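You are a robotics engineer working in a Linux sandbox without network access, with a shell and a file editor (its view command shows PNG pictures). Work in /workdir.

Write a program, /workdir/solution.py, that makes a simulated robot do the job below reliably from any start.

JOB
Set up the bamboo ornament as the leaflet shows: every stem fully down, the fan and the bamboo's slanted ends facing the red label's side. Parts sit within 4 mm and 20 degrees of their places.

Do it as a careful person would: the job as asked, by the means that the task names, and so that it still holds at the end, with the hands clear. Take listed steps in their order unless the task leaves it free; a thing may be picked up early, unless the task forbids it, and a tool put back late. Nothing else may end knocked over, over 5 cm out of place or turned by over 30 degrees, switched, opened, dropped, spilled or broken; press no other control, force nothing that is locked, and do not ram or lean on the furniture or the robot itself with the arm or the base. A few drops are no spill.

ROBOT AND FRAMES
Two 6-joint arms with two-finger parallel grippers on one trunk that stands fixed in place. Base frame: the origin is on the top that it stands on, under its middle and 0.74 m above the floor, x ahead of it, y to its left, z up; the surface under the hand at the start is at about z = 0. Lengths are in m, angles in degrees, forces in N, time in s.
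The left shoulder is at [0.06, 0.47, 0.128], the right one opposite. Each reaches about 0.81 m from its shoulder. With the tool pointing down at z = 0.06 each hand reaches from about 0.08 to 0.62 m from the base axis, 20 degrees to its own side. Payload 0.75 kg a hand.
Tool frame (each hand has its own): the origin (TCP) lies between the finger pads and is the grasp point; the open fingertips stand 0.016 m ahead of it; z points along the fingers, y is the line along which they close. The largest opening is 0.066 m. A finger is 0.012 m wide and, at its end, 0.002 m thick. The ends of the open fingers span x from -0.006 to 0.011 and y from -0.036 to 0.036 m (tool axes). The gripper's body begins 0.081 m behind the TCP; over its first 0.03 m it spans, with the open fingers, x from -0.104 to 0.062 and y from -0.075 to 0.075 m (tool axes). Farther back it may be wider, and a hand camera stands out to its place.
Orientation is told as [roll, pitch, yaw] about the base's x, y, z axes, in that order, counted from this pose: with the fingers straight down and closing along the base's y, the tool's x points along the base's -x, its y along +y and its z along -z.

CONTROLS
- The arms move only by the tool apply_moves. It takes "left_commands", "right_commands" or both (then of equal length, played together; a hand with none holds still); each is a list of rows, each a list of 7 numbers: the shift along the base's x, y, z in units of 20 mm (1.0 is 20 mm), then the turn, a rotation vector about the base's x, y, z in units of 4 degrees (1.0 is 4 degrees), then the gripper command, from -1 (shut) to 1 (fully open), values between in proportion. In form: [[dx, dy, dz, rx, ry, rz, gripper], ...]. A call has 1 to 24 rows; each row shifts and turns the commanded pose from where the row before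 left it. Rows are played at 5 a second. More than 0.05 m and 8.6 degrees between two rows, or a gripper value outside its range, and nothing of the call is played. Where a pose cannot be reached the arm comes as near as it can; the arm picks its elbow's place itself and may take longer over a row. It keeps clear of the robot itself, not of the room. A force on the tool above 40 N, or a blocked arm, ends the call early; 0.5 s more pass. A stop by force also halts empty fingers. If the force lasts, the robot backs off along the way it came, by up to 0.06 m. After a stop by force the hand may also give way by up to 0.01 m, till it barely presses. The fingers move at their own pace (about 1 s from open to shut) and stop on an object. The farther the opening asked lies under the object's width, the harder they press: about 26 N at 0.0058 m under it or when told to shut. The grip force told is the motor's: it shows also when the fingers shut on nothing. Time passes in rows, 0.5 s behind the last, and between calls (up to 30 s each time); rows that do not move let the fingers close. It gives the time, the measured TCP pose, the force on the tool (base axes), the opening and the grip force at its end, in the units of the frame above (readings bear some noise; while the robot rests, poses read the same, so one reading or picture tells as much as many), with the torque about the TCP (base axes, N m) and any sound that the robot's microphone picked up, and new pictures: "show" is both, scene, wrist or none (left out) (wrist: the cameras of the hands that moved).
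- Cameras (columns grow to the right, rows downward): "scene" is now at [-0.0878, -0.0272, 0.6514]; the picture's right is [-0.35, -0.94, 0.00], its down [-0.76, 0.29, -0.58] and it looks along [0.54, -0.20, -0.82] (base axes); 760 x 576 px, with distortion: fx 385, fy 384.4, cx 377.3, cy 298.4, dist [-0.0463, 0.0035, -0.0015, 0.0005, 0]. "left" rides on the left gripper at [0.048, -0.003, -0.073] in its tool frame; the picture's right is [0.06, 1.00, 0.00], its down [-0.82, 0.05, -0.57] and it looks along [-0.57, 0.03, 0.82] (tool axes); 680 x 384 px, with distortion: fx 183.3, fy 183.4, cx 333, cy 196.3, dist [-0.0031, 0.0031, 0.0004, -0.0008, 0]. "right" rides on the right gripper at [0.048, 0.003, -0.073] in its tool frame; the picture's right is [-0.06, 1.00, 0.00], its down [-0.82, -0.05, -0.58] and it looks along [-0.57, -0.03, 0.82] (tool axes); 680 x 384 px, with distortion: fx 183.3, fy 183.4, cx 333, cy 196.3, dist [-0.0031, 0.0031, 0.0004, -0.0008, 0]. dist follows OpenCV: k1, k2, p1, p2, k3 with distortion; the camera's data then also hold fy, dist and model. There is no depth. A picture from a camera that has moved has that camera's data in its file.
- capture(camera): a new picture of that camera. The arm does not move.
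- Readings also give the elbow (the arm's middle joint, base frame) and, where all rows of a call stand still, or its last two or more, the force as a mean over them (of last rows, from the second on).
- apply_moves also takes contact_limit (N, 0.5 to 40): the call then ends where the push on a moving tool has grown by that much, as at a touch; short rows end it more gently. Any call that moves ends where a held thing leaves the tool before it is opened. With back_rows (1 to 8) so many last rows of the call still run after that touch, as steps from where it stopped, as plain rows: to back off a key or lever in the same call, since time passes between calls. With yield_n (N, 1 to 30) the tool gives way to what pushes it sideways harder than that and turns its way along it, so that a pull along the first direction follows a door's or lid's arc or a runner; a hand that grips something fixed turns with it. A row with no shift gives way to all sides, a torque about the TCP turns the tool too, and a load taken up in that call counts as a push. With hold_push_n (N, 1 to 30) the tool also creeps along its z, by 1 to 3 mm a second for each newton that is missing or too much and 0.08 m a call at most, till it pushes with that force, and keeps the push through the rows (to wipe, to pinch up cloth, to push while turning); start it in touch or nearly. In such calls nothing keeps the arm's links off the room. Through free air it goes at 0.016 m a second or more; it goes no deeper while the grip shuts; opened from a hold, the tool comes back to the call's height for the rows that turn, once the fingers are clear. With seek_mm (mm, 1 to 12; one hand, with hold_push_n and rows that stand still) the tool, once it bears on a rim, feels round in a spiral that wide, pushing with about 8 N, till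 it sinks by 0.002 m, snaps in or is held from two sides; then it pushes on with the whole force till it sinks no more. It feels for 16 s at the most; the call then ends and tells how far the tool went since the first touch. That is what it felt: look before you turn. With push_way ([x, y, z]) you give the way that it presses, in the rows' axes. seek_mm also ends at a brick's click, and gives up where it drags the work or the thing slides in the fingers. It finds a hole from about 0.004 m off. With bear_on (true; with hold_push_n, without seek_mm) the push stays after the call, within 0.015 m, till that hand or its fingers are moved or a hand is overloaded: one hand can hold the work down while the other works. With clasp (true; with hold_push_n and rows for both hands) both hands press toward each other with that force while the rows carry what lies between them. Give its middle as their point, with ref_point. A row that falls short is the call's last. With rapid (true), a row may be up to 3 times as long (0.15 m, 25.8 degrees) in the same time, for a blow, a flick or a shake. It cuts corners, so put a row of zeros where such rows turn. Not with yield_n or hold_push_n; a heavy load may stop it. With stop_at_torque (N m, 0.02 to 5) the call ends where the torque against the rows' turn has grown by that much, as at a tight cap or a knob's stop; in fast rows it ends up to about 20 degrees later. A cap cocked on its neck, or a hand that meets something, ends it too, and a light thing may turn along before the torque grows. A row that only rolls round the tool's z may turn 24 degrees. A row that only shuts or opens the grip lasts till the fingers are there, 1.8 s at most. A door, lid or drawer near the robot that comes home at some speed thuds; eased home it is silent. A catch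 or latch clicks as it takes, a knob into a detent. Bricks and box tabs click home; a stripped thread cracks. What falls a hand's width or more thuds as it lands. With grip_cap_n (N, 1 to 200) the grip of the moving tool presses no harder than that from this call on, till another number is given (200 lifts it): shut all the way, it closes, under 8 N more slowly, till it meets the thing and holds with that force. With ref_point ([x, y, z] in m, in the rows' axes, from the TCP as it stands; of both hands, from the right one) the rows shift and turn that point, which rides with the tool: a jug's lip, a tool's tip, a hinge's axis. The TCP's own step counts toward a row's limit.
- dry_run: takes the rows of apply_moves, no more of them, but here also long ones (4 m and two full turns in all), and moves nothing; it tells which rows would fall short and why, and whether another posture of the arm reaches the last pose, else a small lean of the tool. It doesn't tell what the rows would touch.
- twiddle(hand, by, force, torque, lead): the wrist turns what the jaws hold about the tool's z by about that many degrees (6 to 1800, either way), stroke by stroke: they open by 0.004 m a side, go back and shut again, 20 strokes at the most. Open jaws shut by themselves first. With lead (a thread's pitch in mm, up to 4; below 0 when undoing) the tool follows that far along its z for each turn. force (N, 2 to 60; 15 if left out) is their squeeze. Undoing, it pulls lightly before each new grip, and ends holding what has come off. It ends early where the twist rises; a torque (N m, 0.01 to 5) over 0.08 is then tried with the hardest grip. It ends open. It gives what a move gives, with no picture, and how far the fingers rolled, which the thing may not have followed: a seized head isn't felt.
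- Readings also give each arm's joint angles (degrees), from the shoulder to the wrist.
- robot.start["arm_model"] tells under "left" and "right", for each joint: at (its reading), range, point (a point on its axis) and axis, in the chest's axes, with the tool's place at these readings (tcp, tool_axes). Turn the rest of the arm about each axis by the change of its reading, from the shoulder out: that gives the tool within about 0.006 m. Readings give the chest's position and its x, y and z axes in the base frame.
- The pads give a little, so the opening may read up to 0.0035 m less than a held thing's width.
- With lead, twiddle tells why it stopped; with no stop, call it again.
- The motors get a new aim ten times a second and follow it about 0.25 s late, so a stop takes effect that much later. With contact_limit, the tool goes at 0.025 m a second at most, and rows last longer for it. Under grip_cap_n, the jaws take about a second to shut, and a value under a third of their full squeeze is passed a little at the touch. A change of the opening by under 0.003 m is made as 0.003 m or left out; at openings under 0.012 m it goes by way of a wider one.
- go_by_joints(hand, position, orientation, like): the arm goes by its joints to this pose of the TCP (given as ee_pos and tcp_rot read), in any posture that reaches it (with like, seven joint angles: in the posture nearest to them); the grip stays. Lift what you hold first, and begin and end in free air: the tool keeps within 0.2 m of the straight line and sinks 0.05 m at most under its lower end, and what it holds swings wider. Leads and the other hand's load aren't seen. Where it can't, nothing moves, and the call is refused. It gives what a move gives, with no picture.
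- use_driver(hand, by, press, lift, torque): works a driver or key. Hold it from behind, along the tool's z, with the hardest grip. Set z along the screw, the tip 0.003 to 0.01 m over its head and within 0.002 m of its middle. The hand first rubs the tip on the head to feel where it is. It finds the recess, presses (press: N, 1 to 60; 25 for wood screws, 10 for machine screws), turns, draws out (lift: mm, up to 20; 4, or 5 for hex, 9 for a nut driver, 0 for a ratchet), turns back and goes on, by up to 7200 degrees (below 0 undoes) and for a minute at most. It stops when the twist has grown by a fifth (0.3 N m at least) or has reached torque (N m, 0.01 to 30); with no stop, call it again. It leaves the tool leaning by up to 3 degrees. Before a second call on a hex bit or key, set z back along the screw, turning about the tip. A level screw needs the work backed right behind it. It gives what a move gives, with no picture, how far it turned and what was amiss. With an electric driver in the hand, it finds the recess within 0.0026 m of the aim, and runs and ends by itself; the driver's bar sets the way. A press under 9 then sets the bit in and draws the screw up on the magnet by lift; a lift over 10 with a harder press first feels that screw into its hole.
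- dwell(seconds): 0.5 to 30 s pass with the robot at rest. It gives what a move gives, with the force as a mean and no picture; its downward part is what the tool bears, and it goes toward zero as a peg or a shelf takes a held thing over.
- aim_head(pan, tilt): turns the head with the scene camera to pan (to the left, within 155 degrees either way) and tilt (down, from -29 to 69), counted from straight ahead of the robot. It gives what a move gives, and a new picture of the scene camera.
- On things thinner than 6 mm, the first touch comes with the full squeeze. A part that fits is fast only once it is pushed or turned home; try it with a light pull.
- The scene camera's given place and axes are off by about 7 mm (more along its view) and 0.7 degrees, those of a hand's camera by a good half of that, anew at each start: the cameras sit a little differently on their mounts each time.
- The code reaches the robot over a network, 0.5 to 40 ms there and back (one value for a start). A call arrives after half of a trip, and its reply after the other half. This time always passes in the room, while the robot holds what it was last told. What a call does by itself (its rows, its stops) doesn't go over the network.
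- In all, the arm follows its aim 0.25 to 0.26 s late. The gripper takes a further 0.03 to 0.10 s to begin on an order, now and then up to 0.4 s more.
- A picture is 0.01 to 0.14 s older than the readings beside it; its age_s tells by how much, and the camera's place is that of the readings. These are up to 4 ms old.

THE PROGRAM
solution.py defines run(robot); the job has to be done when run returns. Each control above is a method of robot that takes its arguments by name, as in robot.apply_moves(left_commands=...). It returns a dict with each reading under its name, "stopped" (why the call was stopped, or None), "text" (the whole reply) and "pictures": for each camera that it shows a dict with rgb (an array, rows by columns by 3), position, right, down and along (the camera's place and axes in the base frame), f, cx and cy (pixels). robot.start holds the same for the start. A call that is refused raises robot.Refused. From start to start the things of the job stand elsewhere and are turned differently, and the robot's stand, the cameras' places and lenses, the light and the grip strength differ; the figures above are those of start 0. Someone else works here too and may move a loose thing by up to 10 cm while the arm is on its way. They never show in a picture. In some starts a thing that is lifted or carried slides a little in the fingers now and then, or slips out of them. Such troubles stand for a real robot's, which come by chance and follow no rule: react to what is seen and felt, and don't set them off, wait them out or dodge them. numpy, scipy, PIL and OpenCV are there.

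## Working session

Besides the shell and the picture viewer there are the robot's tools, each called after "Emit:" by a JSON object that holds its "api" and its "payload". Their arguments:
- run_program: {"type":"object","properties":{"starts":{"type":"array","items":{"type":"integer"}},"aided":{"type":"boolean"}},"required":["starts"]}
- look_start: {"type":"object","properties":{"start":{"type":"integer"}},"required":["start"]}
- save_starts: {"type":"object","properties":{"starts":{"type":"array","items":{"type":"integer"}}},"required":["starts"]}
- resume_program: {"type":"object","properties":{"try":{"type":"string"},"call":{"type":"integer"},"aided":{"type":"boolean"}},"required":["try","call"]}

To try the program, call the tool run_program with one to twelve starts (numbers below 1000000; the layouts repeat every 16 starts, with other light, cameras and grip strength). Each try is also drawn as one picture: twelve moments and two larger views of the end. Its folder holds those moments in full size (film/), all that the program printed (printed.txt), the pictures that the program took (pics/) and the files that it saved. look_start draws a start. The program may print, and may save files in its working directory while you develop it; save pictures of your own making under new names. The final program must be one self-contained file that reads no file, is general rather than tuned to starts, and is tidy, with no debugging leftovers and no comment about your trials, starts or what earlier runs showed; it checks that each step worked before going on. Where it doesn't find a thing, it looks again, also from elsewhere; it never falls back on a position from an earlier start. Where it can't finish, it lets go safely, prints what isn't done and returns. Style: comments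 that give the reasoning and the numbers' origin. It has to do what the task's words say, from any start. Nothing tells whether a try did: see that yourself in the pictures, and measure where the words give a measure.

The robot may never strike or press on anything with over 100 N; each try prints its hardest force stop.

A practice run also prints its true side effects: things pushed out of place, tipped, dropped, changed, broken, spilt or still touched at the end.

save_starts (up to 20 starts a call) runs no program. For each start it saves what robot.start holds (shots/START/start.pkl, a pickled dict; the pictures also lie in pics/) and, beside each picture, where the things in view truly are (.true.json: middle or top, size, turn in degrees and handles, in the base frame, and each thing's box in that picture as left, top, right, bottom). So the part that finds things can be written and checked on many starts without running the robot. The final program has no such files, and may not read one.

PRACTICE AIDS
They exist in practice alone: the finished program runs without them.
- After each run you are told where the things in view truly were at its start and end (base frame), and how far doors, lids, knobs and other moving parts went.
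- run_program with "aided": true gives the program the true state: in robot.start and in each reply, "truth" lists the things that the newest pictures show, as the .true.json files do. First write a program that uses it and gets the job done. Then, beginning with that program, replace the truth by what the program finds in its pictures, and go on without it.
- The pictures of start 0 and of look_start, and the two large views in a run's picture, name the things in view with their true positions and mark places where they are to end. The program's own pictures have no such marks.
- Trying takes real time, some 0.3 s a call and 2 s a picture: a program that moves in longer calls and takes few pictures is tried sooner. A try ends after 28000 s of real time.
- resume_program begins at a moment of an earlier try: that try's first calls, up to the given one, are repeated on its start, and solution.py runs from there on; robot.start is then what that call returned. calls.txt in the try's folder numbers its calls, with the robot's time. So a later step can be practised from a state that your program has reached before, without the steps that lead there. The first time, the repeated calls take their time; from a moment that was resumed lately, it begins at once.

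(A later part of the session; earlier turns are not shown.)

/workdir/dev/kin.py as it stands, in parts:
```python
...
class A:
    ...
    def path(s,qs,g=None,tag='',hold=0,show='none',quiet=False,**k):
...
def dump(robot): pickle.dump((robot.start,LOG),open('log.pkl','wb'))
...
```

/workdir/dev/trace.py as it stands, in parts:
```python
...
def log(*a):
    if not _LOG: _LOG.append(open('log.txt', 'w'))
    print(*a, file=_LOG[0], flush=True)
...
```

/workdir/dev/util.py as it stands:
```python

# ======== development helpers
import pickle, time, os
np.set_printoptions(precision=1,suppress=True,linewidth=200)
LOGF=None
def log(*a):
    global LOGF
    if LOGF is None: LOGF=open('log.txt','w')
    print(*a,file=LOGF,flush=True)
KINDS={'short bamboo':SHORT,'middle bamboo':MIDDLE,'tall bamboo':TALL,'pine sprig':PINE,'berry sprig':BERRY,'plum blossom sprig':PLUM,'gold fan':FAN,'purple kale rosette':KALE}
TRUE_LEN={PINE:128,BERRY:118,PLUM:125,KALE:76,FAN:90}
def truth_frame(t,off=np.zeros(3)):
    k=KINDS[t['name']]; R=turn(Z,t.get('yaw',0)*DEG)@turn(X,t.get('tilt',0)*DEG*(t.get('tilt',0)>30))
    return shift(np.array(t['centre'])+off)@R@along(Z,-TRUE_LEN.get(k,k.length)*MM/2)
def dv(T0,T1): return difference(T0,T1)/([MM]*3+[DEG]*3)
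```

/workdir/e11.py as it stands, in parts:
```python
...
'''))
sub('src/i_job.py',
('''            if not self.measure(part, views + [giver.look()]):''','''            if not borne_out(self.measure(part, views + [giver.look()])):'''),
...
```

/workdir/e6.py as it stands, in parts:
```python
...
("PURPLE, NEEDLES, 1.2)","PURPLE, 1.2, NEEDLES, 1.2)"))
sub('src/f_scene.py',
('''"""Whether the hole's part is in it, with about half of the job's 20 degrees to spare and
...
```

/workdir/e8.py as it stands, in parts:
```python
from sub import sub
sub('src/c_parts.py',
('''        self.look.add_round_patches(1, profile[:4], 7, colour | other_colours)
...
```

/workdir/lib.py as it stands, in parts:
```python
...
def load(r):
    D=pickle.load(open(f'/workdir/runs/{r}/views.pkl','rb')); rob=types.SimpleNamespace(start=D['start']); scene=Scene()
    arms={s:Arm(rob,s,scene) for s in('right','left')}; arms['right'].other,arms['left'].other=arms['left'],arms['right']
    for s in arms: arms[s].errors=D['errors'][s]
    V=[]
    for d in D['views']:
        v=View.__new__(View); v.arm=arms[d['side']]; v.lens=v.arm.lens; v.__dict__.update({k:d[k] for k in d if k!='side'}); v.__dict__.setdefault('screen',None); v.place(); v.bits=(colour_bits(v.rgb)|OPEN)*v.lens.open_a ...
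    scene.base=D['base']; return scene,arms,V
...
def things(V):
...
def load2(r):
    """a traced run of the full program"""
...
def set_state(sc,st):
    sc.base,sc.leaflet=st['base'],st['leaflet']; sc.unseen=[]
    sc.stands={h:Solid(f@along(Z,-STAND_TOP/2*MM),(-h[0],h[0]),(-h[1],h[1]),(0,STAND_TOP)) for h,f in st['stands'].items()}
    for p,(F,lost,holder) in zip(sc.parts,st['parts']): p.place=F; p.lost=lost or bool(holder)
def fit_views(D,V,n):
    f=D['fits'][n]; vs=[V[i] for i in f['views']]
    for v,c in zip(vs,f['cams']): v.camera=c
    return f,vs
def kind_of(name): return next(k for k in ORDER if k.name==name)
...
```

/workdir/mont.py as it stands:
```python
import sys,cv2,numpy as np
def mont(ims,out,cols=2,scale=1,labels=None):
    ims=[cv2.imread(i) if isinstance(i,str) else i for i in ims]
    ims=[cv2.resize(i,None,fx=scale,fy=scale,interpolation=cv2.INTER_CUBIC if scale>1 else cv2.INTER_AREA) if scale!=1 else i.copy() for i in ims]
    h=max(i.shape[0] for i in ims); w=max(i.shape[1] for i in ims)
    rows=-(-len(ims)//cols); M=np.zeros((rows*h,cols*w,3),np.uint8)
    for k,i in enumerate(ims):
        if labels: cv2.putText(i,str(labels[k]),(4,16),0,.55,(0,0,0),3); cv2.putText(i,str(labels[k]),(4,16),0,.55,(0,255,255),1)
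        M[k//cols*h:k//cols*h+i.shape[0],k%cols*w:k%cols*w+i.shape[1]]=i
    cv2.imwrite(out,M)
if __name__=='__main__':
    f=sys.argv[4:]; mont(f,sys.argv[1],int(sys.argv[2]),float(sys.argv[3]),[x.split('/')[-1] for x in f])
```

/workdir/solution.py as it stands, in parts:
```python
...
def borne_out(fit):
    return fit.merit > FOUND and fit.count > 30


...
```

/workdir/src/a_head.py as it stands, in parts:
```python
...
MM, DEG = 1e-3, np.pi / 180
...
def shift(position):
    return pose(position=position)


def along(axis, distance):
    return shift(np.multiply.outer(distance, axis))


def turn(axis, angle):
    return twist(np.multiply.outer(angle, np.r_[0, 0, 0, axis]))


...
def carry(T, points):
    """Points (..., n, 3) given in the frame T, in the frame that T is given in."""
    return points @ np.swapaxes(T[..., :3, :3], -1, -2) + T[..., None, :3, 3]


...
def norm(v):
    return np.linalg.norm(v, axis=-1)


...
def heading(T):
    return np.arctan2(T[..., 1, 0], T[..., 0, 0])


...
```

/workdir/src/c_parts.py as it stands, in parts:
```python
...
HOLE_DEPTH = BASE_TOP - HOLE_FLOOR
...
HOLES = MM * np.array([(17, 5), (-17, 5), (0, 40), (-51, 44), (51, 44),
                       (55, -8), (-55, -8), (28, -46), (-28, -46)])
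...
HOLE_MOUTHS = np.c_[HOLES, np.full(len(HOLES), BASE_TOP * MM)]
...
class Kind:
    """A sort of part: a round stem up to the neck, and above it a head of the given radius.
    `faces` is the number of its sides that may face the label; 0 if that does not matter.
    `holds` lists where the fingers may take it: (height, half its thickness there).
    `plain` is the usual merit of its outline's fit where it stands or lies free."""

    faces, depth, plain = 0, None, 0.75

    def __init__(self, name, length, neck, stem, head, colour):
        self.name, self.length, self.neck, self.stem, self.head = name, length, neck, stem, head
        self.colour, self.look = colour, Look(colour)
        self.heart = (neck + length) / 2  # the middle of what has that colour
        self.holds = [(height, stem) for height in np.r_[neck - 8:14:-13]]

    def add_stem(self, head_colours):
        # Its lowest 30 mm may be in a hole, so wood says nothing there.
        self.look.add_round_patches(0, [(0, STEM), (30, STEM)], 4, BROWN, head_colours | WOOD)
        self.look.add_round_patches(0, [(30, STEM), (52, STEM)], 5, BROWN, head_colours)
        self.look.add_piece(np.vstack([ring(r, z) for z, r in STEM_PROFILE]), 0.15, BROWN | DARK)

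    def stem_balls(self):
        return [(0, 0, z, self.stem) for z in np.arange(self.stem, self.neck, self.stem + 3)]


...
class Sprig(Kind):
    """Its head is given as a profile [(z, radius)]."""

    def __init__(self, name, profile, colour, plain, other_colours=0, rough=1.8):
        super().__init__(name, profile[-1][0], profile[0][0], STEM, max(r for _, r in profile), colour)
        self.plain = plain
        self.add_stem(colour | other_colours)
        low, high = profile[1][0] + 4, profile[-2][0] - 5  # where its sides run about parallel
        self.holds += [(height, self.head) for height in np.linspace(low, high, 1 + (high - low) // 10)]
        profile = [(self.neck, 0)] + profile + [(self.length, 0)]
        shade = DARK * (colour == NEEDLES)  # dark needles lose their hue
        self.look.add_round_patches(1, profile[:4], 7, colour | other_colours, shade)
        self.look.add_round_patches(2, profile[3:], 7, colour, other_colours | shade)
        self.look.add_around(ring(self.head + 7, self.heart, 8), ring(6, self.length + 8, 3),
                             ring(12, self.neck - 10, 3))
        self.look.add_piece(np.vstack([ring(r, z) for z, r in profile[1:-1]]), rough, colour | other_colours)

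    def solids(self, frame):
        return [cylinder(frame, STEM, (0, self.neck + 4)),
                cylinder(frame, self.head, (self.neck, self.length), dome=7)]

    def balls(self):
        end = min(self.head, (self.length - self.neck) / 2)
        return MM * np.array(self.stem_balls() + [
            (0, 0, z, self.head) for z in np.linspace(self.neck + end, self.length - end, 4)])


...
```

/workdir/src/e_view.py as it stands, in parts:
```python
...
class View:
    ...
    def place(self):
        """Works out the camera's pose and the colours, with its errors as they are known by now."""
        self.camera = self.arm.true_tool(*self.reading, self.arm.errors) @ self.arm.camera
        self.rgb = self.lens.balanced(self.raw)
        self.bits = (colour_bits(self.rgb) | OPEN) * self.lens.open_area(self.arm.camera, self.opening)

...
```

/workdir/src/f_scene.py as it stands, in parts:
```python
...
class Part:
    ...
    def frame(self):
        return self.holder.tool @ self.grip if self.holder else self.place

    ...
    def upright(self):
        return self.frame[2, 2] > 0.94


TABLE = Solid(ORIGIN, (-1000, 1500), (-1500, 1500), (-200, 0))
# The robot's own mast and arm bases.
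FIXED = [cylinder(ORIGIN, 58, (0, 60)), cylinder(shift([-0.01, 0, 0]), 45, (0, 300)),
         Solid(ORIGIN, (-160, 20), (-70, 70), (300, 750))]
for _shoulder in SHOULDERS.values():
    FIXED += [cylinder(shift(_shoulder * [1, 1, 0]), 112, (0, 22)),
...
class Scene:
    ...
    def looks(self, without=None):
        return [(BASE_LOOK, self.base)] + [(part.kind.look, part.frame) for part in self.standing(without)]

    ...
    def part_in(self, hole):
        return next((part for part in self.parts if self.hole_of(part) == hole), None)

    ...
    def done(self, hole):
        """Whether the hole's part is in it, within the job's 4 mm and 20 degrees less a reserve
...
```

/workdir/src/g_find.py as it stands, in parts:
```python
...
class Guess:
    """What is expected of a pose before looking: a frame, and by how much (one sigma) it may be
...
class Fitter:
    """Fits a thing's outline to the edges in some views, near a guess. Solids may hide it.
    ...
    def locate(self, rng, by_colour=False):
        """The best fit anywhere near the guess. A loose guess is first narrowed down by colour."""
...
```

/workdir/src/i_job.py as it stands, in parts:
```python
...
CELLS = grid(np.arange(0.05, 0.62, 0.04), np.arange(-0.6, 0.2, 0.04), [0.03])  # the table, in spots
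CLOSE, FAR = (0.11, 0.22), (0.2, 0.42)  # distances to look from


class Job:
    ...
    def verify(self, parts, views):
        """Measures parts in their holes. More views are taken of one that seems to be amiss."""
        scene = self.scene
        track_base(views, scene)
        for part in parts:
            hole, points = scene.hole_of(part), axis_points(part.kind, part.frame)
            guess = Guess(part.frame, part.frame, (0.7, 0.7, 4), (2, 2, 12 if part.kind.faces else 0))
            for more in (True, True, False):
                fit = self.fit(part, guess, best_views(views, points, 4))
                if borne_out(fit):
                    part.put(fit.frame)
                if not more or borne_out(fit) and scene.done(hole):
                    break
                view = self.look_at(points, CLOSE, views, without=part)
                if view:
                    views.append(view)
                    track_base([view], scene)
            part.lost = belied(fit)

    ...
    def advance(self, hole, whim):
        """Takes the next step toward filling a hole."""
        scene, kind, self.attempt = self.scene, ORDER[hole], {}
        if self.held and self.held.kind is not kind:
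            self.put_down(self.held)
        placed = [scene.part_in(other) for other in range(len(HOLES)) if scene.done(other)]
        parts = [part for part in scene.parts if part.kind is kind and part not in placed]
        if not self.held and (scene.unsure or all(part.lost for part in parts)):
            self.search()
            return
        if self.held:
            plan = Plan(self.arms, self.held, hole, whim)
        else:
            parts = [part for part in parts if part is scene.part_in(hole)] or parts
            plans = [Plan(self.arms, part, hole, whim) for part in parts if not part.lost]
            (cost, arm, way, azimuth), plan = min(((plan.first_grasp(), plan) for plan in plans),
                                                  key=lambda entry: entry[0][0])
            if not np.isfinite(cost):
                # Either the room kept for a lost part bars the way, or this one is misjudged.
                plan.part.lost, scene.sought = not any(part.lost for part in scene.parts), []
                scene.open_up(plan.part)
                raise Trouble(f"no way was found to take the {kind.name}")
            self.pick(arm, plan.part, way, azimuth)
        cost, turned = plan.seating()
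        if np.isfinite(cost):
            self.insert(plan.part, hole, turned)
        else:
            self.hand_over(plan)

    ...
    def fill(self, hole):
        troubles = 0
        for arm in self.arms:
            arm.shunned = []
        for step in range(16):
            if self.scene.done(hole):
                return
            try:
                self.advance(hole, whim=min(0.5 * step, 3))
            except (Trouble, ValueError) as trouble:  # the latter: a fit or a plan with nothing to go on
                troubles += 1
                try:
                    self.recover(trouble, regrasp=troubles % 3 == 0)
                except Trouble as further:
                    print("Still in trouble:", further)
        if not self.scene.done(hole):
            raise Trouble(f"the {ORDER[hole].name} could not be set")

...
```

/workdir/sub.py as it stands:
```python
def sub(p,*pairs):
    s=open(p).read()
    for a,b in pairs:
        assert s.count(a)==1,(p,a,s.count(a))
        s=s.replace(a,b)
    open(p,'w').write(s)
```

```bash
cd /workdir && cat lib.py | head -120; sed -n 420,520p src/g_find.py
```

```text
import pickle,sys,time,types,glob
exec(''.join(open(f).read() for f in sorted(glob.glob('/workdir/src/*.py'))+['/workdir/dev/util.py']))
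from mont import mont
def load(r):
    D=pickle.load(open(f'/workdir/runs/{r}/views.pkl','rb')); rob=types.SimpleNamespace(start=D['start']); scene=Scene()
    arms={s:Arm(rob,s,scene) for s in('right','left')}; arms['right'].other,arms['left'].other=arms['left'],arms['right']
    for s in arms: arms[s].errors=D['errors'][s]
    V=[]
    for d in D['views']:
        v=View.__new__(View); v.arm=arms[d['side']]; v.lens=v.arm.lens; v.__dict__.update({k:d[k] for k in d if k!='side'}); v.__dict__.setdefault('screen',None); v.place(); v.bits=(colour_bits(v.rgb)|OPEN)*v.lens.open_area(v.arm.camera,v.opening); V.append(v)
    scene.base=D['base']; return scene,arms,V
def rect(v,frame,x,y,res=.25):
    xs=np.arange(x[0],x[1],res); ys=np.arange(y[1],y[0],-res); P=np.stack([*np.meshgrid(xs,ys),np.zeros((len(ys),len(xs)))],-1)*MM
    uv=v.pixels(carry(frame,P.reshape(-1,3))).reshape(len(ys),len(xs),2).astype(np.float32)
    return cv2.remap(v.rgb[...,::-1].copy(),uv[...,0],uv[...,1],cv2.INTER_CUBIC)
def ticks(im,x,y,res=.25,step=10):
    im=im.copy()
    for t in range(int(np.ceil(x[0]/step))*step,int(x[1]),step):
        c=int((t-x[0])/res); cv2.line(im,(c,im.shape[0]-8),(c,im.shape[0]),(255,255,0),1); cv2.putText(im,str(t),(c-8,im.shape[0]-10),0,.3,(255,255,0),1)
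    for t in range(int(np.ceil(y[0]/step))*step,int(y[1]),step):
        r=int((y[1]-t)/res); cv2.line(im,(0,r),(8,r),(255,255,0),1); cv2.putText(im,str(t),(10,r+3),0,.3,(255,255,0),1)
    return im

def recal(sc,arms,V):
    S=[(v,*h) for v in V if v.tag=='survey' for h in [find_holes(v)] if h]; sc.base,m=calibrate([arms['right'],arms['left']],S)
    for v in V: v.place()
    b=[t for v in V for t in v.truth or [] if t['name']=='ornament base']
    if b: sc.off=sc.base[:3,3]-np.array(b[0]['centre'])*[1,1,0]

RUNS=sorted(r[5:] for r in glob.glob('/workdir/runs/00[89]_*'.replace('/workdir/','')))
import os
def loadc(r):
    """load, with a cached recalibration"""
    sc,arms,V=load(r); f=f'/workdir/runs/{r}/cal.pkl'
    if not os.path.exists(f):
        S=[(v,*h) for v in V if v.tag.startswith(('survey','close')) for h in [find_holes(v)] if h]; A=[arms['right'],arms['left']]
        base,m=calibrate(A,S); base,m=calibrate(A,[s for s,x in zip(S,m) if x<1.1])
        pickle.dump((base,{s:a.errors for s,a in arms.items()}),open(f,'wb'))
    sc.base,e=pickle.load(open(f,'rb'))
    for s in arms: arms[s].errors=e[s]
    for v in V: v.place()
    b=[t for v in V for t in v.truth or [] if t['name']=='ornament base'][0]
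    c=np.array(b['centre'])*[1,1,0]; sc.T=shift(sc.base[:3,3]-c)
    return sc,arms,V
def things(V):
    th={}
    for v in V:
        for t in v.truth or []:
            n=t['name']
            if n=='pine sprig':
                k=[k for k in th if k.startswith('pine') and norm(np.subtract(th[k]['centre'],t['centre']))<.02]
                n=k[0] if k else f'pine{len(th)}'
            th.setdefault(n,t)
    return th
def true_scene(sc,V):
    th=things([v for v in V if v.tag=='survey']); allth=things(V)
    sc.parts=[Part(KINDS[t['name']],sc.T@truth_frame(t)) for t in th.values() if t['name'] in KINDS]; sc.stands={}
    for n,t in allth.items():
        F=sc.T@shift(np.array(t['centre'])*[1,1,0])@turn(Z,t.get('yaw',0)*DEG)
        if 'stand' in n:
            a,b=np.array(t['size'][:2])*500; sc.stands[round(a),round(b)]=Solid(F,(-a,a),(-b,b),(0,28))
        if 'leaflet' in n: sc.leaflet=F@along(Y,-.0965)
    sc.unseen=[]
def draw(v,look,frame,im=None,col=(0,255,255),k=1,solids=None):
    if im is None: im=cv2.resize(v.rgb[...,::-1],None,fx=k,fy=k,interpolation=cv2.INTER_CUBIC)
    P=outline(look,frame,v)[0]; W=carry(frame,P)
    if solids is not None and len(W): W=W[sight_margin(v.eye,W,solids)>0]
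    for x,y in (v.pixels(W)+.5)*k-.5: cv2.circle(im,(int(round(x)),int(round(y))),1 if k>2 else 0,col,-1)
    return im
def crop(v,look,frames,size=300,solids=None,gamma=.7):
    P=v.pixels(carry(frames[0],np.vstack([p.points for p in look.pieces]))); P=np.clip(P,0,v.lens.size); c=(P.min(0)+P.max(0))/2; h=max((P.max(0)-P.min(0)).max()/2*1.2,20); k=size/2/h
    M=np.array([[k,0,size/2-k*c[0]],[0,k,size/2-k*c[1]]]); im=cv2.warpAffine(v.rgb[...,::-1],M,(size,size),flags=cv2.INTER_CUBIC); im=(255*(im/255.)**gamma).astype(np.uint8)
    for F,col in zip(frames,[(255,255,0),(0,0,255),(255,0,255)]):
        W=carry(F,outline(look,F,v)[0])
        if solids is not None and len(W): W=W[sight_margin(v.eye,W,solids)>0]
        for x,y in v.pixels(W)@M[:,:2].T+M[:,2]: cv2.circle(im,(int(round(x*8)),int(round(y*8))),6,col,-1,cv2.LINE_AA,3)
    return im
def err(p,F):
    """centre error (mm), axis error, yaw error"""
    c=np.array([[0,0,p.kind.length*MM/2]]); d=(carry(F,c)-carry(p.frame,c))[0]/MM
    return d,np.arccos(np.clip(F[:3,2]@p.frame[:3,2],-1,1))/DEG,(wrapped((heading(F)-heading(p.frame))*(2 if p.kind is FAN else 1))/(2 if p.kind is FAN else 1)/DEG if p.kind.faces else 0)
def paint(v):
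    im=(cv2.cvtColor(v.rgb,cv2.COLOR_RGB2GRAY)[...,None]*np.ones(3)*.3).astype(np.uint8)
    for b,c in [(PALE,(200,200,200)),(WOOD,(120,190,210)),(BROWN,(20,70,140)),(NEEDLES,(200,160,0)),(GREEN,(0,220,0)),(GOLD,(0,255,255)),(RED,(0,0,255)),(PINK,(200,130,255)),(PURPLE,(255,0,150))]: im[v.bits&b>0]=c
    im[v.bits==0]=0
    return im

def load2(r):
    """a traced run of the full program"""
    if not r.startswith('/'): r=glob.glob(f'/workdir/runs/*{r}')[-1]
    D=pickle.load(open(f'{r}/views.pkl','rb')); rob=types.SimpleNamespace(start=D['start']); scene=Scene()
    arms={s:Arm(rob,s,scene) for s in('right','left')}; arms['right'].other,arms['left'].other=arms['left'],arms['right']
    for s in arms: arms[s].errors=D['errors'][s]
    class VS:
        def __init__(s): s.c={}
        def __len__(s): return len(D['views'])
        def __getitem__(s,n):
            if isinstance(n,slice): return [s[i] for i in range(*n.indices(len(s)))]
            if n not in s.c:
                d=D['views'][n]
                v=View.__new__(View); v.arm=arms[d['side']]; v.lens=v.arm.lens; v.__dict__.update({k:d[k] for k in d if k not in('side','jpg')}); v.raw=cv2.imdecode(d['jpg'],1); v.n=n; v.place(); s.c[n]=v
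            return s.c[n]
    V=VS(); S=[V[i] for i,d in enumerate(D['views']) if d['tag']=='survey']
    for a in arms.values(): balance(a.lens,[v for v in S if v.arm is a])
    for v in S: v.place()
    return D,scene,arms,V
def set_state(sc,st):
    sc.base,sc.leaflet=st['base'],st['leaflet']; sc.unseen=[]
    sc.stands={h:Solid(f@along(Z,-STAND_TOP/2*MM),(-h[0],h[0]),(-h[1],h[1]),(0,STAND_TOP)) for h,f in st['stands'].items()}
    for p,(F,lost,holder) in zip(sc.parts,st['parts']): p.place=F; p.lost=lost or bool(holder)
def fit_views(D,V,n):
    f=D['fits'][n]; vs=[V[i] for i in f['views']]
    for v,c in zip(vs,f['cams']): v.camera=c
    return f,vs
def kind_of(name): return next(k for k in ORDER if k.name==name)
def restore(r,view,call=None):
    """the state at a view (or at a later call with the same grips)"""
    D,sc,arms,V=load2(r); v=V[view]; set_state(sc,v.state); mv=D['moves']
    def at(c):
        for a in arms.values():
    return max((Fitter(look, level_guess(frame, 5, 5), best_views(views, carry(frame, look.points[::5]), 5),
                       solids).locate(rng) for frame in [by_colour, *hints]), key=lambda fit: fit.merit)


def find_stands(views, scene):
    """Looks for each stand that is not known yet, under the parts that come in it. As these cannot
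    stand by themselves, a faint outline will do. In bright light the wood loses its colour, so it
    is also tried with any two of its holes under two of the parts."""
    for half, (kinds, holes) in STOCK.items():
        feet = [part.point(0) * [1, 1, 0] for part in scene.standing()
                if part.kind in kinds and part.upright and scene.hole_of(part) is None]
        hints = [level_pose(*laid_over((i, j), (a[:2], b[:2])))
                 for (a, b), (i, j) in product(combinations(feet, 2), permutations(holes, 2))
                 if abs(norm(a - b) - norm(i - j)) < 8 * MM]
        for foot in feet:
            if half not in scene.stands:
                fit = find_block(STANDS[half], views, foot, 60 * MM, scene, scene.things(), hints)
                stand = block(fit.frame, *half, STAND_TOP)
                if fit.merit > FAINT and stand.distance(foot[None] + 10 * MM * Z)[0] < -5 * MM:
                    scene.stands[half] = stand


def fit_stand(half, views, scene, millimetres):
    """The Fit of a stand within about so many mm of its place."""
    stand = scene.stands[half]
    guess = level_guess(stand.frame @ along(Z, -STAND_TOP / 2 * MM), millimetres, 0.8 * millimetres)
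    hiding = [solid for solid in scene.things() if solid is not stand] + scene.loads()
    return Fitter(STANDS[half], guess, views, hiding).locate(scene.rng)


def stand_gone(half, before, after, scene):
    """Whether a stand that showed in earlier views is plainly not there in later ones."""
    fit = fit_stand(half, after, scene, 4)
    return fit.merit < FAINT and fit.count > 60 and borne_out(fit_stand(half, before, scene, 4))


def track_stands(views, scene):
    """Follows a stand that has been moved. One that is seen nowhere still counts as in its place."""
    for half, stand in scene.stands.items():
        if belied(fit_stand(half, views, scene, 2)):
            hiding = [solid for solid in scene.things() if solid is not stand]
            fit = find_block(STANDS[half], views, stand.frame[:3, 3], 0.13, scene, hiding)
            if borne_out(fit):
                scene.stands[half] = block(fit.frame, *half, STAND_TOP)


def find_leaflet(views, scene):
    """It leans at the table's far side and faces the robot."""
    rng = scene.rng
    frame, score = search_level(LEAFLET_LOOK, views, rng.uniform([0.3, -0.5], [0.65, 0.2], (3000, 2)),
                                rng.uniform(-130, -50, 3000) * DEG, rng)
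    return frame if score > 0.3 else None


def borne_out(fit):
    return fit.merit > FOUND and fit.count > 30


def belied(fit):
    return fit.merit < 0.42 and fit.count > 40


def absent(part, fit, views, scene):
    """Whether both a fit near its place and the colours there speak against a part."""
    look, solids = part.kind.look, scene.things(part)
    shown = [view.sees(carry(part.frame, look.points), solids) for view in views]
    return belied(fit) and agreement(look, part.frame[None], views, shown)[0] < 0.1


def track_base(views, scene):
    """Follows the base if it has been nudged or moved, and then corrects each view's camera by
    it, so that what is measured in them is true to the base's holes."""
    hiding = scene.things(base=False) + scene.loads()
    fit = Fitter(BASE_LOOK, level_guess(scene.base, 2, 1), views, hiding).refine(slack=4 * MM)
    if fit.count > 60 and fit.merit < 0.75:  # the base's outline is plainer than any part's
        other = find_block(BASE_LOOK, views, scene.base[:3, 3], 0.13, scene, hiding)
        if borne_out(other) and other.merit > fit.merit + 0.15:
            fit = other
    if borne_out(fit):
        scene.move_base(fit.frame)
    for view in views:
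        seen = Fitter(BASE_LOOK, Guess(scene.base, view.camera, 0.8, 0.25), [view], hiding, wobble=0).refine()
        if borne_out(seen):
            view.camera = scene.base @ inverse(seen.frame) @ view.camera
    return borne_out(fit)


def swing_way(part):
    """The direction in which a held part's foot moves if it swings about the line between the pads."""
    return unit(np.cross(part.holder.tool[:3, 1], part.frame[:3, 2]))


def swing_shows(part, view, solids):
    """Whether a view has a held part's lower stem in sight, and from across the way it can swing."""
    stem = part.point([4, 17, 30])
    return (view.covers(stem) & view.sees(stem, solids) & (np.abs(unit(stem - view.eye) @ swing_way(part)) < 0.8)).any()


def grip_guess(part, scale, swing, slide):
    """A held part may have swung by so many degrees, and slid along its axis by so many mm."""
    axis, across = part.frame[:3, 2], swing_way(part)
```

```bash
cd /workdir && cat > t120.py <<'E'
from lib import *
from multiprocessing import Pool
NM={'kale rosette':'purple kale rosette'}
def job(d):
    try: D,sc,arms,V=load2(os.path.abspath(d))
    except Exception as e: return []
    out=[]; seen=set()
    for n,f in enumerate(D['fits']):
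        if f['name'] in('block',) or 'bamboo' in f['name'] or f['tag'] not in('insert','inspect'): continue
        if not np.allclose(f['spread'][:4],[.7*MM,.7*MM,4*MM,2*DEG]): continue
        f,vs=fit_views(D,V,n); k=kind_of(f['name']); last=max(vs,key=lambda v:v.n); set_state(sc,last.state)
        me=min((p for p in sc.parts if p.kind is k),key=lambda p:norm(p.place[:3,3]-f['guess'][:3,3]) if p.place is not None else 9)
        hole=norm(carry(sc.base,HOLE_MOUTHS)[:,:2]-f['guess'][:2,3]).argmin()
        if (f['tag'],hole,last.n if f['tag']=='insert' else 0) in seen or f['tag']=='insert' and len(vs)>2: continue
        seen.add((f['tag'],hole,last.n if f['tag']=='insert' else 0))
        if f['tag']=='insert': sc.base=shift(f['guess'][:3,3]-sc.seat(hole)[:3,3])@sc.base
        else: sc.base=D['base']
        T=[t for v in vs for t in v.truth or [] if t['name']==NM.get(k.name,k.name) and norm(np.array(t['centre'][:2])-f['guess'][:2,3])<.02]
        if not T: continue
        seat=sc.seat(hole)@turn(Z,heading(f['guess'])-heading(sc.base))
        def off(F): return (carry(F,np.array([[0,0,k.length/2*MM]]))[0]-seat[:3,3])[:2]/MM
        r=dict(run=d[5:],n=n,tag=f['tag'],name=k.name,hole=hole,tilt=T[-1]['tilt'],old=off(f['frame']),oldm=f['support'],views=f['views'])
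        def go(g,bc=False): return Fitter(k.look,g,vs,sc.things(me),sc.looks(me)).locate(sc.rng,bc)
        piv=seat@along(Z,15*MM); yaw=12 if k.faces else 0
        for key,g,bc in [('w3',Guess(seat,piv,(.7,.7,4),(3,3,yaw)),False),('w5',Guess(seat,piv,(.5,.5,3),(5,5,yaw)),False),('pl',Guess(seat,piv,(.8,.8,4),(.2,.2,yaw)),False)]:
            x=go(g,bc); r[key]=off(x.frame); r[key+'m']=x.merit; r[key+'c']=x.count; r[key+'t']=np.arccos(x.frame[2,2])/DEG
        out.append(r)
    return out
if __name__=='__main__':
    R=[d for d in sorted(glob.glob('runs/019*')+glob.glob('runs/02[0-46]*')) if os.path.exists(d+'/views.pkl')]
    with Pool(2) as p: res=sum(p.map(job,R,1),[])
    pickle.dump(res,open('lean.pkl','wb')); print(len(R),len(res))
E
time OMP_NUM_THREADS=1 OPENBLAS_NUM_THREADS=1 timeout 570 python t120.py
```

```text
84 961
real	4m13.269s
user	8m9.188s
sys	0m3.591s
```

```bash
cd /workdir && cat > t121.py <<'E'
import pickle,numpy as np
R=pickle.load(open('lean.pkl','rb')); n=np.linalg.norm
for tag in('insert','inspect'):
    print('==',tag)
    for name in sorted({r['name'] for r in R}):
        U=[r for r in R if r['tag']==tag and r['name']==name and r['tilt']<2]
        print(name[:6],len(U),*['%s %s'%(k,np.percentile([n(r[k]) for r in U],[50,90,97,100]).round(1)) for k in('old','w3','w5')],'tilt5',np.percentile([r['w5t'] for r in U],[50,90,97,100]).round(1))
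    for r in R:
        if r['tag']==tag and r['tilt']>=2: print('  LEAN',r['run'],r['n'],r['name'][:5],r['tilt'],'old %.1f w3 %.1f w5 %.1f (t%.1f) pl %.1f merits w3 %.2f w5 %.2f pl %.2f cnt %d'%(n(r['old']),n(r['w3']),n(r['w5']),r['w5t'],n(r['pl']),r['w3m'],r['w5m'],r['plm'],r['w5c']),r['views'])
    for r in sorted((r for r in R if r['tag']==tag and r['tilt']<2),key=lambda r:-n(r['w5']))[:12]: print('  up  ',r['run'],r['n'],r['name'][:5],r['tilt'],'old %.1f w3 %.1f w5 %.1f (t%.1f) pl %.1f merits w3 %.2f w5 %.2f pl %.2f cnt %d'%(n(r['old']),n(r['w3']),n(r['w5']),r['w5t'],n(r['pl']),r['w3m'],r['w5m'],r['plm'],r['w5c']),r['views'])
E
python t121.py
```

```text
== insert
berry  83 old [0.4 0.6 0.7 0.9] w3 [0.3 0.6 0.7 0.9] w5 [0.3 0.6 0.7 0.8] tilt5 [0.4 0.8 0.8 0.9]
gold f 82 old [0.3 0.5 0.6 0.8] w3 [0.3 0.5 0.7 0.7] w5 [0.3 0.4 0.6 0.6] tilt5 [0.3 0.7 1.1 1.4]
kale r 78 old [0.3 0.5 0.6 0.8] w3 [0.3 0.4 0.6 0.6] w5 [0.3 0.4 0.6 0.7] tilt5 [0.6 1.  1.2 1.4]
pine s 163 old [0.6 0.9 1.4 3.3] w3 [0.5 1.  1.4 3.5] w5 [0.6 1.2 1.6 4.1] tilt5 [0.6 1.4 1.8 4.4]
plum b 80 old [0.4 0.7 0.8 1.4] w3 [0.4 0.7 0.9 2. ] w5 [0.4 0.8 1.3 2.4] tilt5 [0.5 0.9 1.4 2.7]
  LEAN 019_start81 111 pine  4 old 1.8 w3 2.1 w5 3.7 (t4.3) pl 0.5 merits w3 0.81 w5 0.82 pl 0.79 cnt 169 [63, 64]
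  LEAN 019_start97 234 pine  6 old 0.9 w3 1.9 w5 4.9 (t5.7) pl 0.5 merits w3 0.73 w5 0.75 pl 0.64 cnt 116 [91, 92]
  LEAN 020_start113 129 plum  3 old 2.1 w3 2.4 w5 2.8 (t3.4) pl 0.3 merits w3 1.01 w5 1.01 pl 0.94 cnt 140 [90, 89]
  LEAN 021_start124 138 plum  5 old 1.1 w3 3.2 w5 4.1 (t5.0) pl 0.4 merits w3 0.86 w5 0.84 pl 0.68 cnt 107 [99, 100]
  LEAN 021_start134 156 pine  4 old 4.4 w3 4.8 w5 5.2 (t5.9) pl 0.9 merits w3 0.74 w5 0.74 pl 0.57 cnt 164 [84, 85]
  LEAN 022_start157 99 pine  4 old 2.3 w3 2.8 w5 3.1 (t3.6) pl 1.2 merits w3 0.71 w5 0.72 pl 0.65 cnt 194 [67, 68]
  LEAN 023_start168 155 pine  4 old 1.8 w3 2.0 w5 2.1 (t2.6) pl 1.0 merits w3 0.86 w5 0.85 pl 0.78 cnt 164 [87, 88]
  up   022_start134 167 pine  0 old 3.3 w3 3.5 w5 4.1 (t4.4) pl 1.9 merits w3 0.80 w5 0.79 pl 0.81 cnt 195 [84, 85]
  up   019_start87 293 plum  0 old 1.4 w3 2.0 w5 2.4 (t2.7) pl 1.0 merits w3 0.89 w5 0.86 pl 0.86 cnt 164 [126, 127]
  up   020_start120 140 pine  0 old 1.7 w3 1.9 w5 2.2 (t2.5) pl 0.9 merits w3 0.76 w5 0.74 pl 0.73 cnt 201 [81, 82]
  up   022_start134 200 plum  0 old 0.8 w3 0.9 w5 2.0 (t2.4) pl 0.4 merits w3 0.75 w5 0.73 pl 0.73 cnt 74 [104, 105]
  up   023_start160 107 pine  0 old 1.4 w3 1.5 w5 1.9 (t2.3) pl 0.3 merits w3 0.88 w5 0.87 pl 0.87 cnt 162 [57, 58]
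  up   020_start118 108 pine  0 old 1.4 w3 1.5 w5 1.8 (t2.1) pl 0.6 merits w3 0.89 w5 0.88 pl 0.86 cnt 143 [84, 85]
  up   023_start162 122 pine  0 old 1.2 w3 1.1 w5 1.8 (t2.1) pl 0.3 merits w3 0.80 w5 0.81 pl 0.81 cnt 160 [64, 65]
  up   022_start134 146 pine  0 old 1.1 w3 1.2 w5 1.5 (t1.7) pl 0.5 merits w3 0.84 w5 0.82 pl 0.81 cnt 180 [72, 73]
  up   026_start218 123 pine  0 old 1.4 w3 1.4 w5 1.5 (t1.7) pl 0.8 merits w3 0.83 w5 0.83 pl 0.82 cnt 182 [69, 70]
  up   020_start114 134 pine  0 old 1.1 w3 0.9 w5 1.4 (t1.6) pl 0.4 merits w3 0.72 w5 0.70 pl 0.72 cnt 139 [71, 72]
  up   023_start166 162 plum  0 old 0.8 w3 0.7 w5 1.4 (t1.6) pl 0.5 merits w3 0.83 w5 0.84 pl 0.83 cnt 105 [99, 100]
  up   024_start202 127 pine  0 old 1.3 w3 1.2 w5 1.4 (t1.6) pl 0.5 merits w3 0.79 w5 0.80 pl 0.81 cnt 221 [59, 58]
== inspect
berry  78 old [0.4 0.7 0.8 1. ] w3 [0.3 0.5 0.7 0.9] w5 [0.3 0.5 0.7 0.9] tilt5 [0.3 0.6 0.9 1. ]
gold f 78 old [0.5 1.  1.2 1.4] w3 [0.5 1.  1.1 1.4] w5 [0.6 1.  1.2 1.3] tilt5 [1.6 2.4 2.6 2.9]
kale r 78 old [0.3 0.5 0.6 1. ] w3 [0.2 0.4 0.5 0.7] w5 [0.2 0.4 0.5 0.7] tilt5 [0.6 1.1 1.2 1.6]
pine s 152 old [0.5 0.9 1.1 1.4] w3 [0.4 0.7 0.9 1.4] w5 [0.5 0.8 1.  1.6] tilt5 [0.5 0.9 1.1 1.9]
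plum b 76 old [0.4 0.8 0.9 0.9] w3 [0.4 0.8 0.9 0.9] w5 [0.5 0.9 0.9 1. ] tilt5 [0.5 1.  1.1 1.3]
  LEAN 019_start81 168 pine  4 old 2.6 w3 2.4 w5 2.9 (t3.3) pl 1.0 merits w3 0.89 w5 0.89 pl 0.82 cnt 63 [119, 118]
  LEAN 019_start86 240 pine  6 old 3.0 w3 3.4 w5 3.6 (t4.5) pl 1.5 merits w3 0.92 w5 0.93 pl 0.65 cnt 148 [141, 142, 140, 139]
  LEAN 020_start113 156 plum  3 old 2.5 w3 2.3 w5 2.4 (t2.9) pl 0.7 merits w3 0.91 w5 0.92 pl 0.82 cnt 169 [111, 114, 112, 113]
  LEAN 021_start124 167 plum  5 old 3.2 w3 3.2 w5 3.6 (t4.5) pl 1.4 merits w3 0.86 w5 0.86 pl 0.61 cnt 161 [124, 122, 123, 121]
  LEAN 022_start157 146 pine  4 old 3.7 w3 3.2 w5 3.4 (t4.0) pl 0.8 merits w3 0.82 w5 0.86 pl 0.67 cnt 162 [110, 109, 112, 111]
  LEAN 023_start168 222 pine  4 old 2.7 w3 2.8 w5 3.1 (t3.7) pl 0.7 merits w3 0.90 w5 0.92 pl 0.70 cnt 151 [135, 138, 137, 136]
  up   022_start145 174 pine  0 old 1.1 w3 1.4 w5 1.6 (t1.9) pl 0.3 merits w3 0.86 w5 0.84 pl 0.83 cnt 99 [114, 113, 111, 112]
  up   020_start121 163 gold  0 old 0.9 w3 0.9 w5 1.3 (t2.9) pl 0.2 merits w3 0.75 w5 0.77 pl 0.66 cnt 114 [116, 118, 117, 119]
  up   020_start113 157 gold  0 old 0.5 w3 1.4 w5 1.3 (t2.5) pl 0.7 merits w3 0.91 w5 0.89 pl 0.91 cnt 105 [111, 113, 112]
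  up   024_start209 160 gold  0 old 1.4 w3 1.3 w5 1.2 (t2.4) pl 1.0 merits w3 0.85 w5 0.84 pl 0.79 cnt 151 [114, 112, 113, 111]
  up   022_start145 177 gold  0 old 0.7 w3 1.1 w5 1.2 (t2.8) pl 0.4 merits w3 0.68 w5 0.69 pl 0.65 cnt 145 [113, 114, 111, 112]
  up   019_start86 244 pine  0 old 1.0 w3 1.0 w5 1.2 (t1.3) pl 0.6 merits w3 0.94 w5 0.96 pl 0.96 cnt 119 [144, 139, 141, 142]
  up   022_start148 162 gold  0 old 0.8 w3 1.1 w5 1.1 (t2.4) pl 0.5 merits w3 0.77 w5 0.75 pl 0.72 cnt 154 [122, 120, 121, 119]
  up   023_start162 194 gold  0 old 1.4 w3 1.1 w5 1.1 (t2.2) pl 0.5 merits w3 0.82 w5 0.81 pl 0.75 cnt 125 [121, 118, 119, 120]
  up   026_start220 195 gold  0 old 1.0 w3 1.0 w5 1.1 (t2.4) pl 1.0 merits w3 0.99 w5 0.98 pl 0.93 cnt 93 [131, 130, 132]
  up   026_start218 177 pine  0 old 1.1 w3 1.1 w5 1.1 (t1.0) pl 0.8 merits w3 0.84 w5 0.85 pl 0.82 cnt 162 [113, 116, 114, 115]
  up   023_start166 200 gold  0 old 0.5 w3 1.1 w5 1.1 (t2.1) pl 0.4 merits w3 0.70 w5 0.71 pl 0.70 cnt 144 [128, 126, 127, 125]
  up   021_start133 189 plum  0 old 0.7 w3 0.7 w5 1.0 (t1.3) pl 0.3 merits w3 0.90 w5 0.87 pl 0.86 cnt 110 [114, 116, 115]
```

```bash
cd /workdir && python - <<'E'
from sub import sub
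sub('src/f_scene.py',('''        return self.frame[2, 2] > 0.94

''','''        return self.frame[2, 2] > 0.94

    @property
    def sway(self):
        """How far leaning takes its middle aside, if it is of a kind that can stay so in a hole."""
        return norm(self.frame[:2, 2]) * self.kind.length / 2 * MM if self.kind.top_heavy else 0

'''))
sub('src/c_parts.py',('''    faces, depth, plain = 0, None, 0.75
''','''    faces, depth, plain, top_heavy = 0, None, 0.75, False
'''),('''    """Its head is given as a profile [(z, radius)]."""

''','''    """Its head is given as a profile [(z, radius)]. The holes have play, and its foot is so small
    that it may come to rest against the rim, leaning by 3 to 6 degrees."""

    top_heavy = True

'''))
sub('src/i_job.py',('''            guess = Guess(part.frame, part.frame, (0.7, 0.7, 4), (2, 2, 12 if part.kind.faces else 0))
''','''            guess = Guess(part.frame, part.frame, (0.7, 0.7, 4), (2, 2, 12 if part.kind.faces else 0))
            if part.kind.top_heavy:  # it may lean, about the middle of its hole
                guess = Guess(part.frame, part.frame @ along(Z, HOLE_DEPTH / 2 * MM), (0.5, 0.5, 4), (5, 5, 0))
'''),('''                if not more or borne_out(fit) and scene.done(hole):
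''','''                if not more or borne_out(fit) and scene.done(hole) and part.sway < 0.6 * SWAY:
'''),('''        placed = [scene.part_in(other) for other in range(len(HOLES)) if scene.done(other)]
''','''        placed = [scene.part_in(other) for other in range(len(HOLES)) if other != hole and scene.done(other)]
'''),('''        for step in range(16):
            if self.scene.done(hole):
                return
''','''        for step in range(16):
            # A sprig that leans is near the job's limit at best, so some steps are spent on setting it again.
            if self.scene.done(hole) and (self.scene.part_in(hole).sway < SWAY or step > 4):
                return
'''),('''CLOSE, FAR = (0.11, 0.22), (0.2, 0.42)  # distances to look from
''','''CLOSE, FAR = (0.11, 0.22), (0.2, 0.42)  # distances to look from
SWAY = 3 * MM  # a tall sprig that rests against its hole's rim shows more than this, a plumb one up to half
'''))
E
cat > dev/reseat.py <<'E'


# ======== development: every sprig counts as leaning once
_sway, _ins, _once = Part.sway, Job.insert, {}
def _ins2(self, part, hole, turned):
    _ins(self, part, hole, turned); _once[hole] = _once.get(hole, 0) + 1; part.fake = _once[hole] == 1
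    log('     SWAY %.1f' % (_sway.fget(part) / MM), 'FAKE' * (part.fake and part.kind.top_heavy))
Job.insert = _ins2
Part.sway = property(lambda p: 4 * MM if getattr(p, 'fake', 0) and p.kind.top_heavy else _sway.fget(p))
E
cat build.sh; ./build.sh dev/trace.py dev/reseat.py; python undefined.py | grep -v "unused local"; tail -12 solution.py; grep -n "def way_out" -A22 src/h_plan.py; sed -n 50,200p src/h_plan.py
```

```text
#!/bin/bash
# build.sh extra files...
cd /workdir; export LC_ALL=C; cat src/*.py "$@" > solution.py
python - <<'PY'
import ast,collections,glob
t=ast.parse(''.join(open(f).read() for f in sorted(glob.glob('/workdir/src/*.py'))))
def names(body):
    for n in body:
        if isinstance(n,(ast.FunctionDef,ast.ClassDef)): yield n.name
        elif isinstance(n,ast.Assign):
            for x in n.targets:
                for y in ast.walk(x):
                    if isinstance(y,ast.Name): yield y.id
for b in [t.body]+[n.body for n in t.body if isinstance(n,ast.ClassDef)]:
    d=[k for k,v in collections.Counter(names(b)).items() if v>1]
    if d: print('DUPLICATE',d)
PY
unused {'Grasps', 'stand_look', 'os'}
unused methods []
    finally:
        j = _T['job']; log('END', _T['time'], _T['calls'], 'pictures', len(_T['views']), 'cpu', time.process_time(), 'r', time.time() % 100000, j.missing())
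        pickle.dump(dict(views=_T['views'], fits=_T['fits'], moves=_T['moves'], errors={a.side: a.errors for a in j.arms}, start=robot.start, base=j.scene.base), open('views.pkl', 'wb'))


# ======== development: every sprig counts as leaning once
_sway, _ins, _once = Part.sway, Job.insert, {}
def _ins2(self, part, hole, turned):
    _ins(self, part, hole, turned); _once[hole] = _once.get(hole, 0) + 1; part.fake = _once[hole] == 1
    log('     SWAY %.1f' % (_sway.fget(part) / MM), 'FAKE' * (part.fake and part.kind.top_heavy))
Job.insert = _ins2
Part.sway = property(lambda p: 4 * MM if getattr(p, 'fake', 0) and p.kind.top_heavy else _sway.fget(p))
140:def way_out(part):
141-    """The shift that frees a part: up its axis out of a hole, else straight up."""
142-    return (part.frame[:3, 2] if part.upright else Z) * HOVER
143-
144-
145-def picking_ease(arm, part, tools, width):
146-    tools = part.frame @ tools
147-    cost = ease(arm, open_stages(tools, width) + [(shift(way_out(part)) @ tools, width)], arm.scene.around(part))
148-    tips = gripper_balls(width + SPARE)[[0, 3, len(FINGER_BALLS), len(FINGER_BALLS) + 3], :3]
149-    return np.where(carry(tools, tips)[..., 2].min(-1) > 2 * MM, cost, np.inf)
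150-
151-
152-def best_of(tables):
153-    """The cheapest entry of {arm: costs (way, azimuth)}: cost, arm, way, azimuth."""
154-    arm = min(tables, key=lambda arm: tables[arm].min())
155-    return tables[arm].min(), arm, *np.unravel_index(tables[arm].argmin(), tables[arm].shape)
156-
157-
158-class Plan:
159-    """The costs of bringing a part into its hole. One that no hand can put in facing the right
160-    way goes in turned and is picked up again. `whim` adds chance, so that a new try differs."""
161-
162-    def __init__(self, arms, part, hole, whim):
# ---------------------------------------------------------------- how to hold a part

AZIMUTHS = np.arange(0, 360, 10) * DEG
BACK_OFF = 45 * MM              # the fingers come and go along their own axis from this far
HOVER = (HOLE_DEPTH + 12) * MM  # over its seat, a part waits 12 mm above the hole
LET_GO = 12 * MM                # it is let go this far above its seat, and slides down the rest
SPARE = 10 * MM                 # the fingers open at least this much wider than what they take
REPICK, HANDOVER = 6, 12        # what these detours cost, on the scale of ease()


class Grasps:
    """The ways to hold a kind of part. Each has a height on its axis, a tilt (0: from the top,
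    180: from the foot) and a depth (how far the TCP goes past the axis), and comes in all
    AZIMUTHS round the axis. `tools` are the tool's poses in the part's frame."""

    def __init__(self, kind):
        hold, self.tilt, self.depth = grid(range(len(kind.holds)), np.r_[0:91:10, 110, 130, 155, 180],
                                           [-12, -7, 0]).T
        self.height, half = np.array(kind.holds)[hold.astype(int)].T
        self.width = 2 * half * MM
        self.tools = (along(Z, self.height[:, None] * MM) @ tool_facing(AZIMUTHS, self.tilt[:, None] * DEG)
                      @ along(Z, self.depth[:, None] * MM))
        # A hold with the fingertips alone is less sure, and so is one from the side: there the
        # part can swing about the line between the pads, and the arm is at its softest.
        self.cost = (self.depth / 9) ** 2 + np.sin(self.tilt * DEG) ** 2
        if isinstance(kind, Bamboo):  # if it slides in the fingers, its slanted end gives no hold
            self.cost += 1.5 * np.exp((self.height - kind.neck) / 14)
        own = kind.solids(ORIGIN)
        self.usable = np.zeros(self.tools.shape[:2], bool)
        for n, tools in enumerate(self.tools):
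            if self.depth[n] < -10 and half[n] > STEM:
                continue
            tools = tools if kind.depth else tools[:1]
            shut, apart = gripper_balls(self.width[n] + 3 * MM), gripper_balls(self.width[n] + SPARE)
            coming = tools[:, None] @ along(Z, np.linspace(0, -BACK_OFF, 4))
            self.usable[n] = ((gaps(carry(tools, shut[:, :3]), shut[:, 3], own).min(-1) > 0)
                              & (gaps(carry(coming, apart[:, :3]), apart[:, 3], own).min((1, 2)) > 4 * MM))

    def rate(self, rating, wanted):
        """Applies a rating to the wanted grasps; gives a table (way, azimuth) of costs."""
        costs = np.full(self.usable.shape, np.inf)
        for width in np.unique(self.width):
            chosen = np.broadcast_to(wanted, costs.shape) & (self.width == width)[:, None]
            if chosen.any():
                costs[chosen] = rating(self.tools[chosen], width)
        return costs


GRASPS = {kind: Grasps(kind) for kind in set(ORDER)}


def ease(arm, stages, solids, shun_other=False):
    """Rates short straight moves that belong together. A stage is (tool poses, opening).
    Gives a cost for each move, infinite where it cannot be made."""
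    q, room = posture(np.array([tools for tools, _ in stages]), arm.shoulder)
    swing, room = np.abs(q - q[0]).max((0, 2)), room.min(0)
    gap = np.where((room > 0) & (swing < 55 * DEG), AMPLE, -1.0)
    for postures, (_, opening) in zip(q, stages):
        alive = np.flatnonzero(gap > 0)
        for some in np.array_split(alive, len(alive) // 600 + 1):
            gap[some] = np.minimum(gap[some], arm.clearance(postures[some], gripper_balls(opening),
                                                            solids, shun_other))
    cost = (6 * np.exp(-gap.clip(0) / (5 * MM)) + 1.5 * np.exp(-room.clip(0) / (7 * DEG))
            + (swing / (35 * DEG)) ** 2
            + sum(4 * np.exp(-(norm((q[0] - bad) * arm.LEVERS) / 0.12) ** 2) for bad in arm.shunned))
    return np.where(gap > 1 * MM, cost, np.inf)


def backed_off(tools, share=1.0):
    return tools @ along(Z, -share * BACK_OFF)


def open_stages(tools, width):
    return [(backed_off(tools, share), width + SPARE) for share in (0, 0.5, 1)]


def best_opening(arm, tool, width, solids):
    """The opening that leaves as much room inside the fingers as outside, up to 14 mm a side."""
    q = posture(backed_off(tool, np.linspace(0, 1, 4)), arm.shoulder)[0]
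    return max(np.minimum(width + np.r_[8:29:4] * MM, WIDEST), key=lambda opening: min(
        (opening - width) / 2, arm.clearance(q, gripper_balls(opening), solids).min()))


def placing_ease(arm, part, hole, tools, width):
    """For grasps given as tool poses in the frame of the hole's seat."""
    seat = arm.scene.seat(hole)
    return ease(arm, open_stages(seat @ along(Z, LET_GO) @ tools, width)
                + [(seat @ along(Z, HOVER) @ tools, width)], arm.scene.obstacles(part))


def way_out(part):
    """The shift that frees a part: up its axis out of a hole, else straight up."""
    return (part.frame[:3, 2] if part.upright else Z) * HOVER


def picking_ease(arm, part, tools, width):
    tools = part.frame @ tools
    cost = ease(arm, open_stages(tools, width) + [(shift(way_out(part)) @ tools, width)], arm.scene.around(part))
    tips = gripper_balls(width + SPARE)[[0, 3, len(FINGER_BALLS), len(FINGER_BALLS) + 3], :3]
    return np.where(carry(tools, tips)[..., 2].min(-1) > 2 * MM, cost, np.inf)


def best_of(tables):
    """The cheapest entry of {arm: costs (way, azimuth)}: cost, arm, way, azimuth."""
    arm = min(tables, key=lambda arm: tables[arm].min())
    return tables[arm].min(), arm, *np.unravel_index(tables[arm].argmin(), tables[arm].shape)


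class Plan:
    """The costs of bringing a part into its hole. One that no hand can put in facing the right
    way goes in turned and is picked up again. `whim` adds chance, so that a new try differs."""

    def __init__(self, arms, part, hole, whim):
        self.arms, self.part, self.hole, self.whim = arms, part, hole, whim
        self.grasps = grasps = GRASPS[part.kind]
        self.holding = np.where(grasps.usable, grasps.cost[:, None], np.inf)
        self.holding += whim * arms[0].scene.rng.random(self.holding.shape)
        placing = {arm: grasps.rate(lambda *grasp: placing_ease(arm, part, hole, *grasp),
                                    grasps.usable.any(1, keepdims=True)) for arm in arms}
        count = len(AZIMUTHS)
        # What is left to do once it is in the hole, turned by each of the AZIMUTHS.
        self.turning = np.zeros(count)
        if part.kind.faces:
            once = REPICK + np.array([min((self.holding + costs + np.roll(costs, -n, 1)).min()
                                          for costs in placing.values()) for n in range(count)])
            once[::count // part.kind.faces] = 0
            self.turning = np.min([once[n] + np.roll(once, n) for n in range(count)], 0)
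        # What is left to do once a hand has it in each grasp.
        self.home = {arm: np.min([np.roll(costs, -n, 1) + self.turning[n] for n in range(count)], 0)
                     for arm, costs in placing.items()}

    def taking_over(self, taker, tool, width):
        """The costs (way, azimuth) of taking the part out of a hand that has it at `tool`. Only the
        grasps that promise most, by and large, are worked out."""
        giver = np.vstack([np.c_[carry(frame, balls[:, :3]), balls[:, 3]] for frame, opening in
                           open_stages(tool, width)[::2] for balls in [gripper_balls(opening)]])

        def rating(tools, width):
            balls = gripper_balls(width + SPARE)
            centres = carry(np.array([tools, backed_off(tools, 0.6)]), balls[:, :3])
            gap = gaps(centres, balls[:, 3], [], (giver[:, :3], giver[:, 3])).min((0, 2))
            return np.where(gap > 4 * MM, 8 * np.exp(-gap.clip(0) / (6 * MM)), np.inf)

        draw = self.holding + self.onward(taker) + 5 * taker.scene.rng.random(self.holding.shape)
        return self.holding + self.grasps.rate(rating, np.isfinite(draw) & (draw <= np.sort(draw, None)[800]))

    def onward(self, arm):
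        """Roughly what is left to do: a hand that cannot place the part can still hand it back."""
        return np.minimum(self.home[arm], 2 * HANDOVER)

    def totals(self, taking):
```

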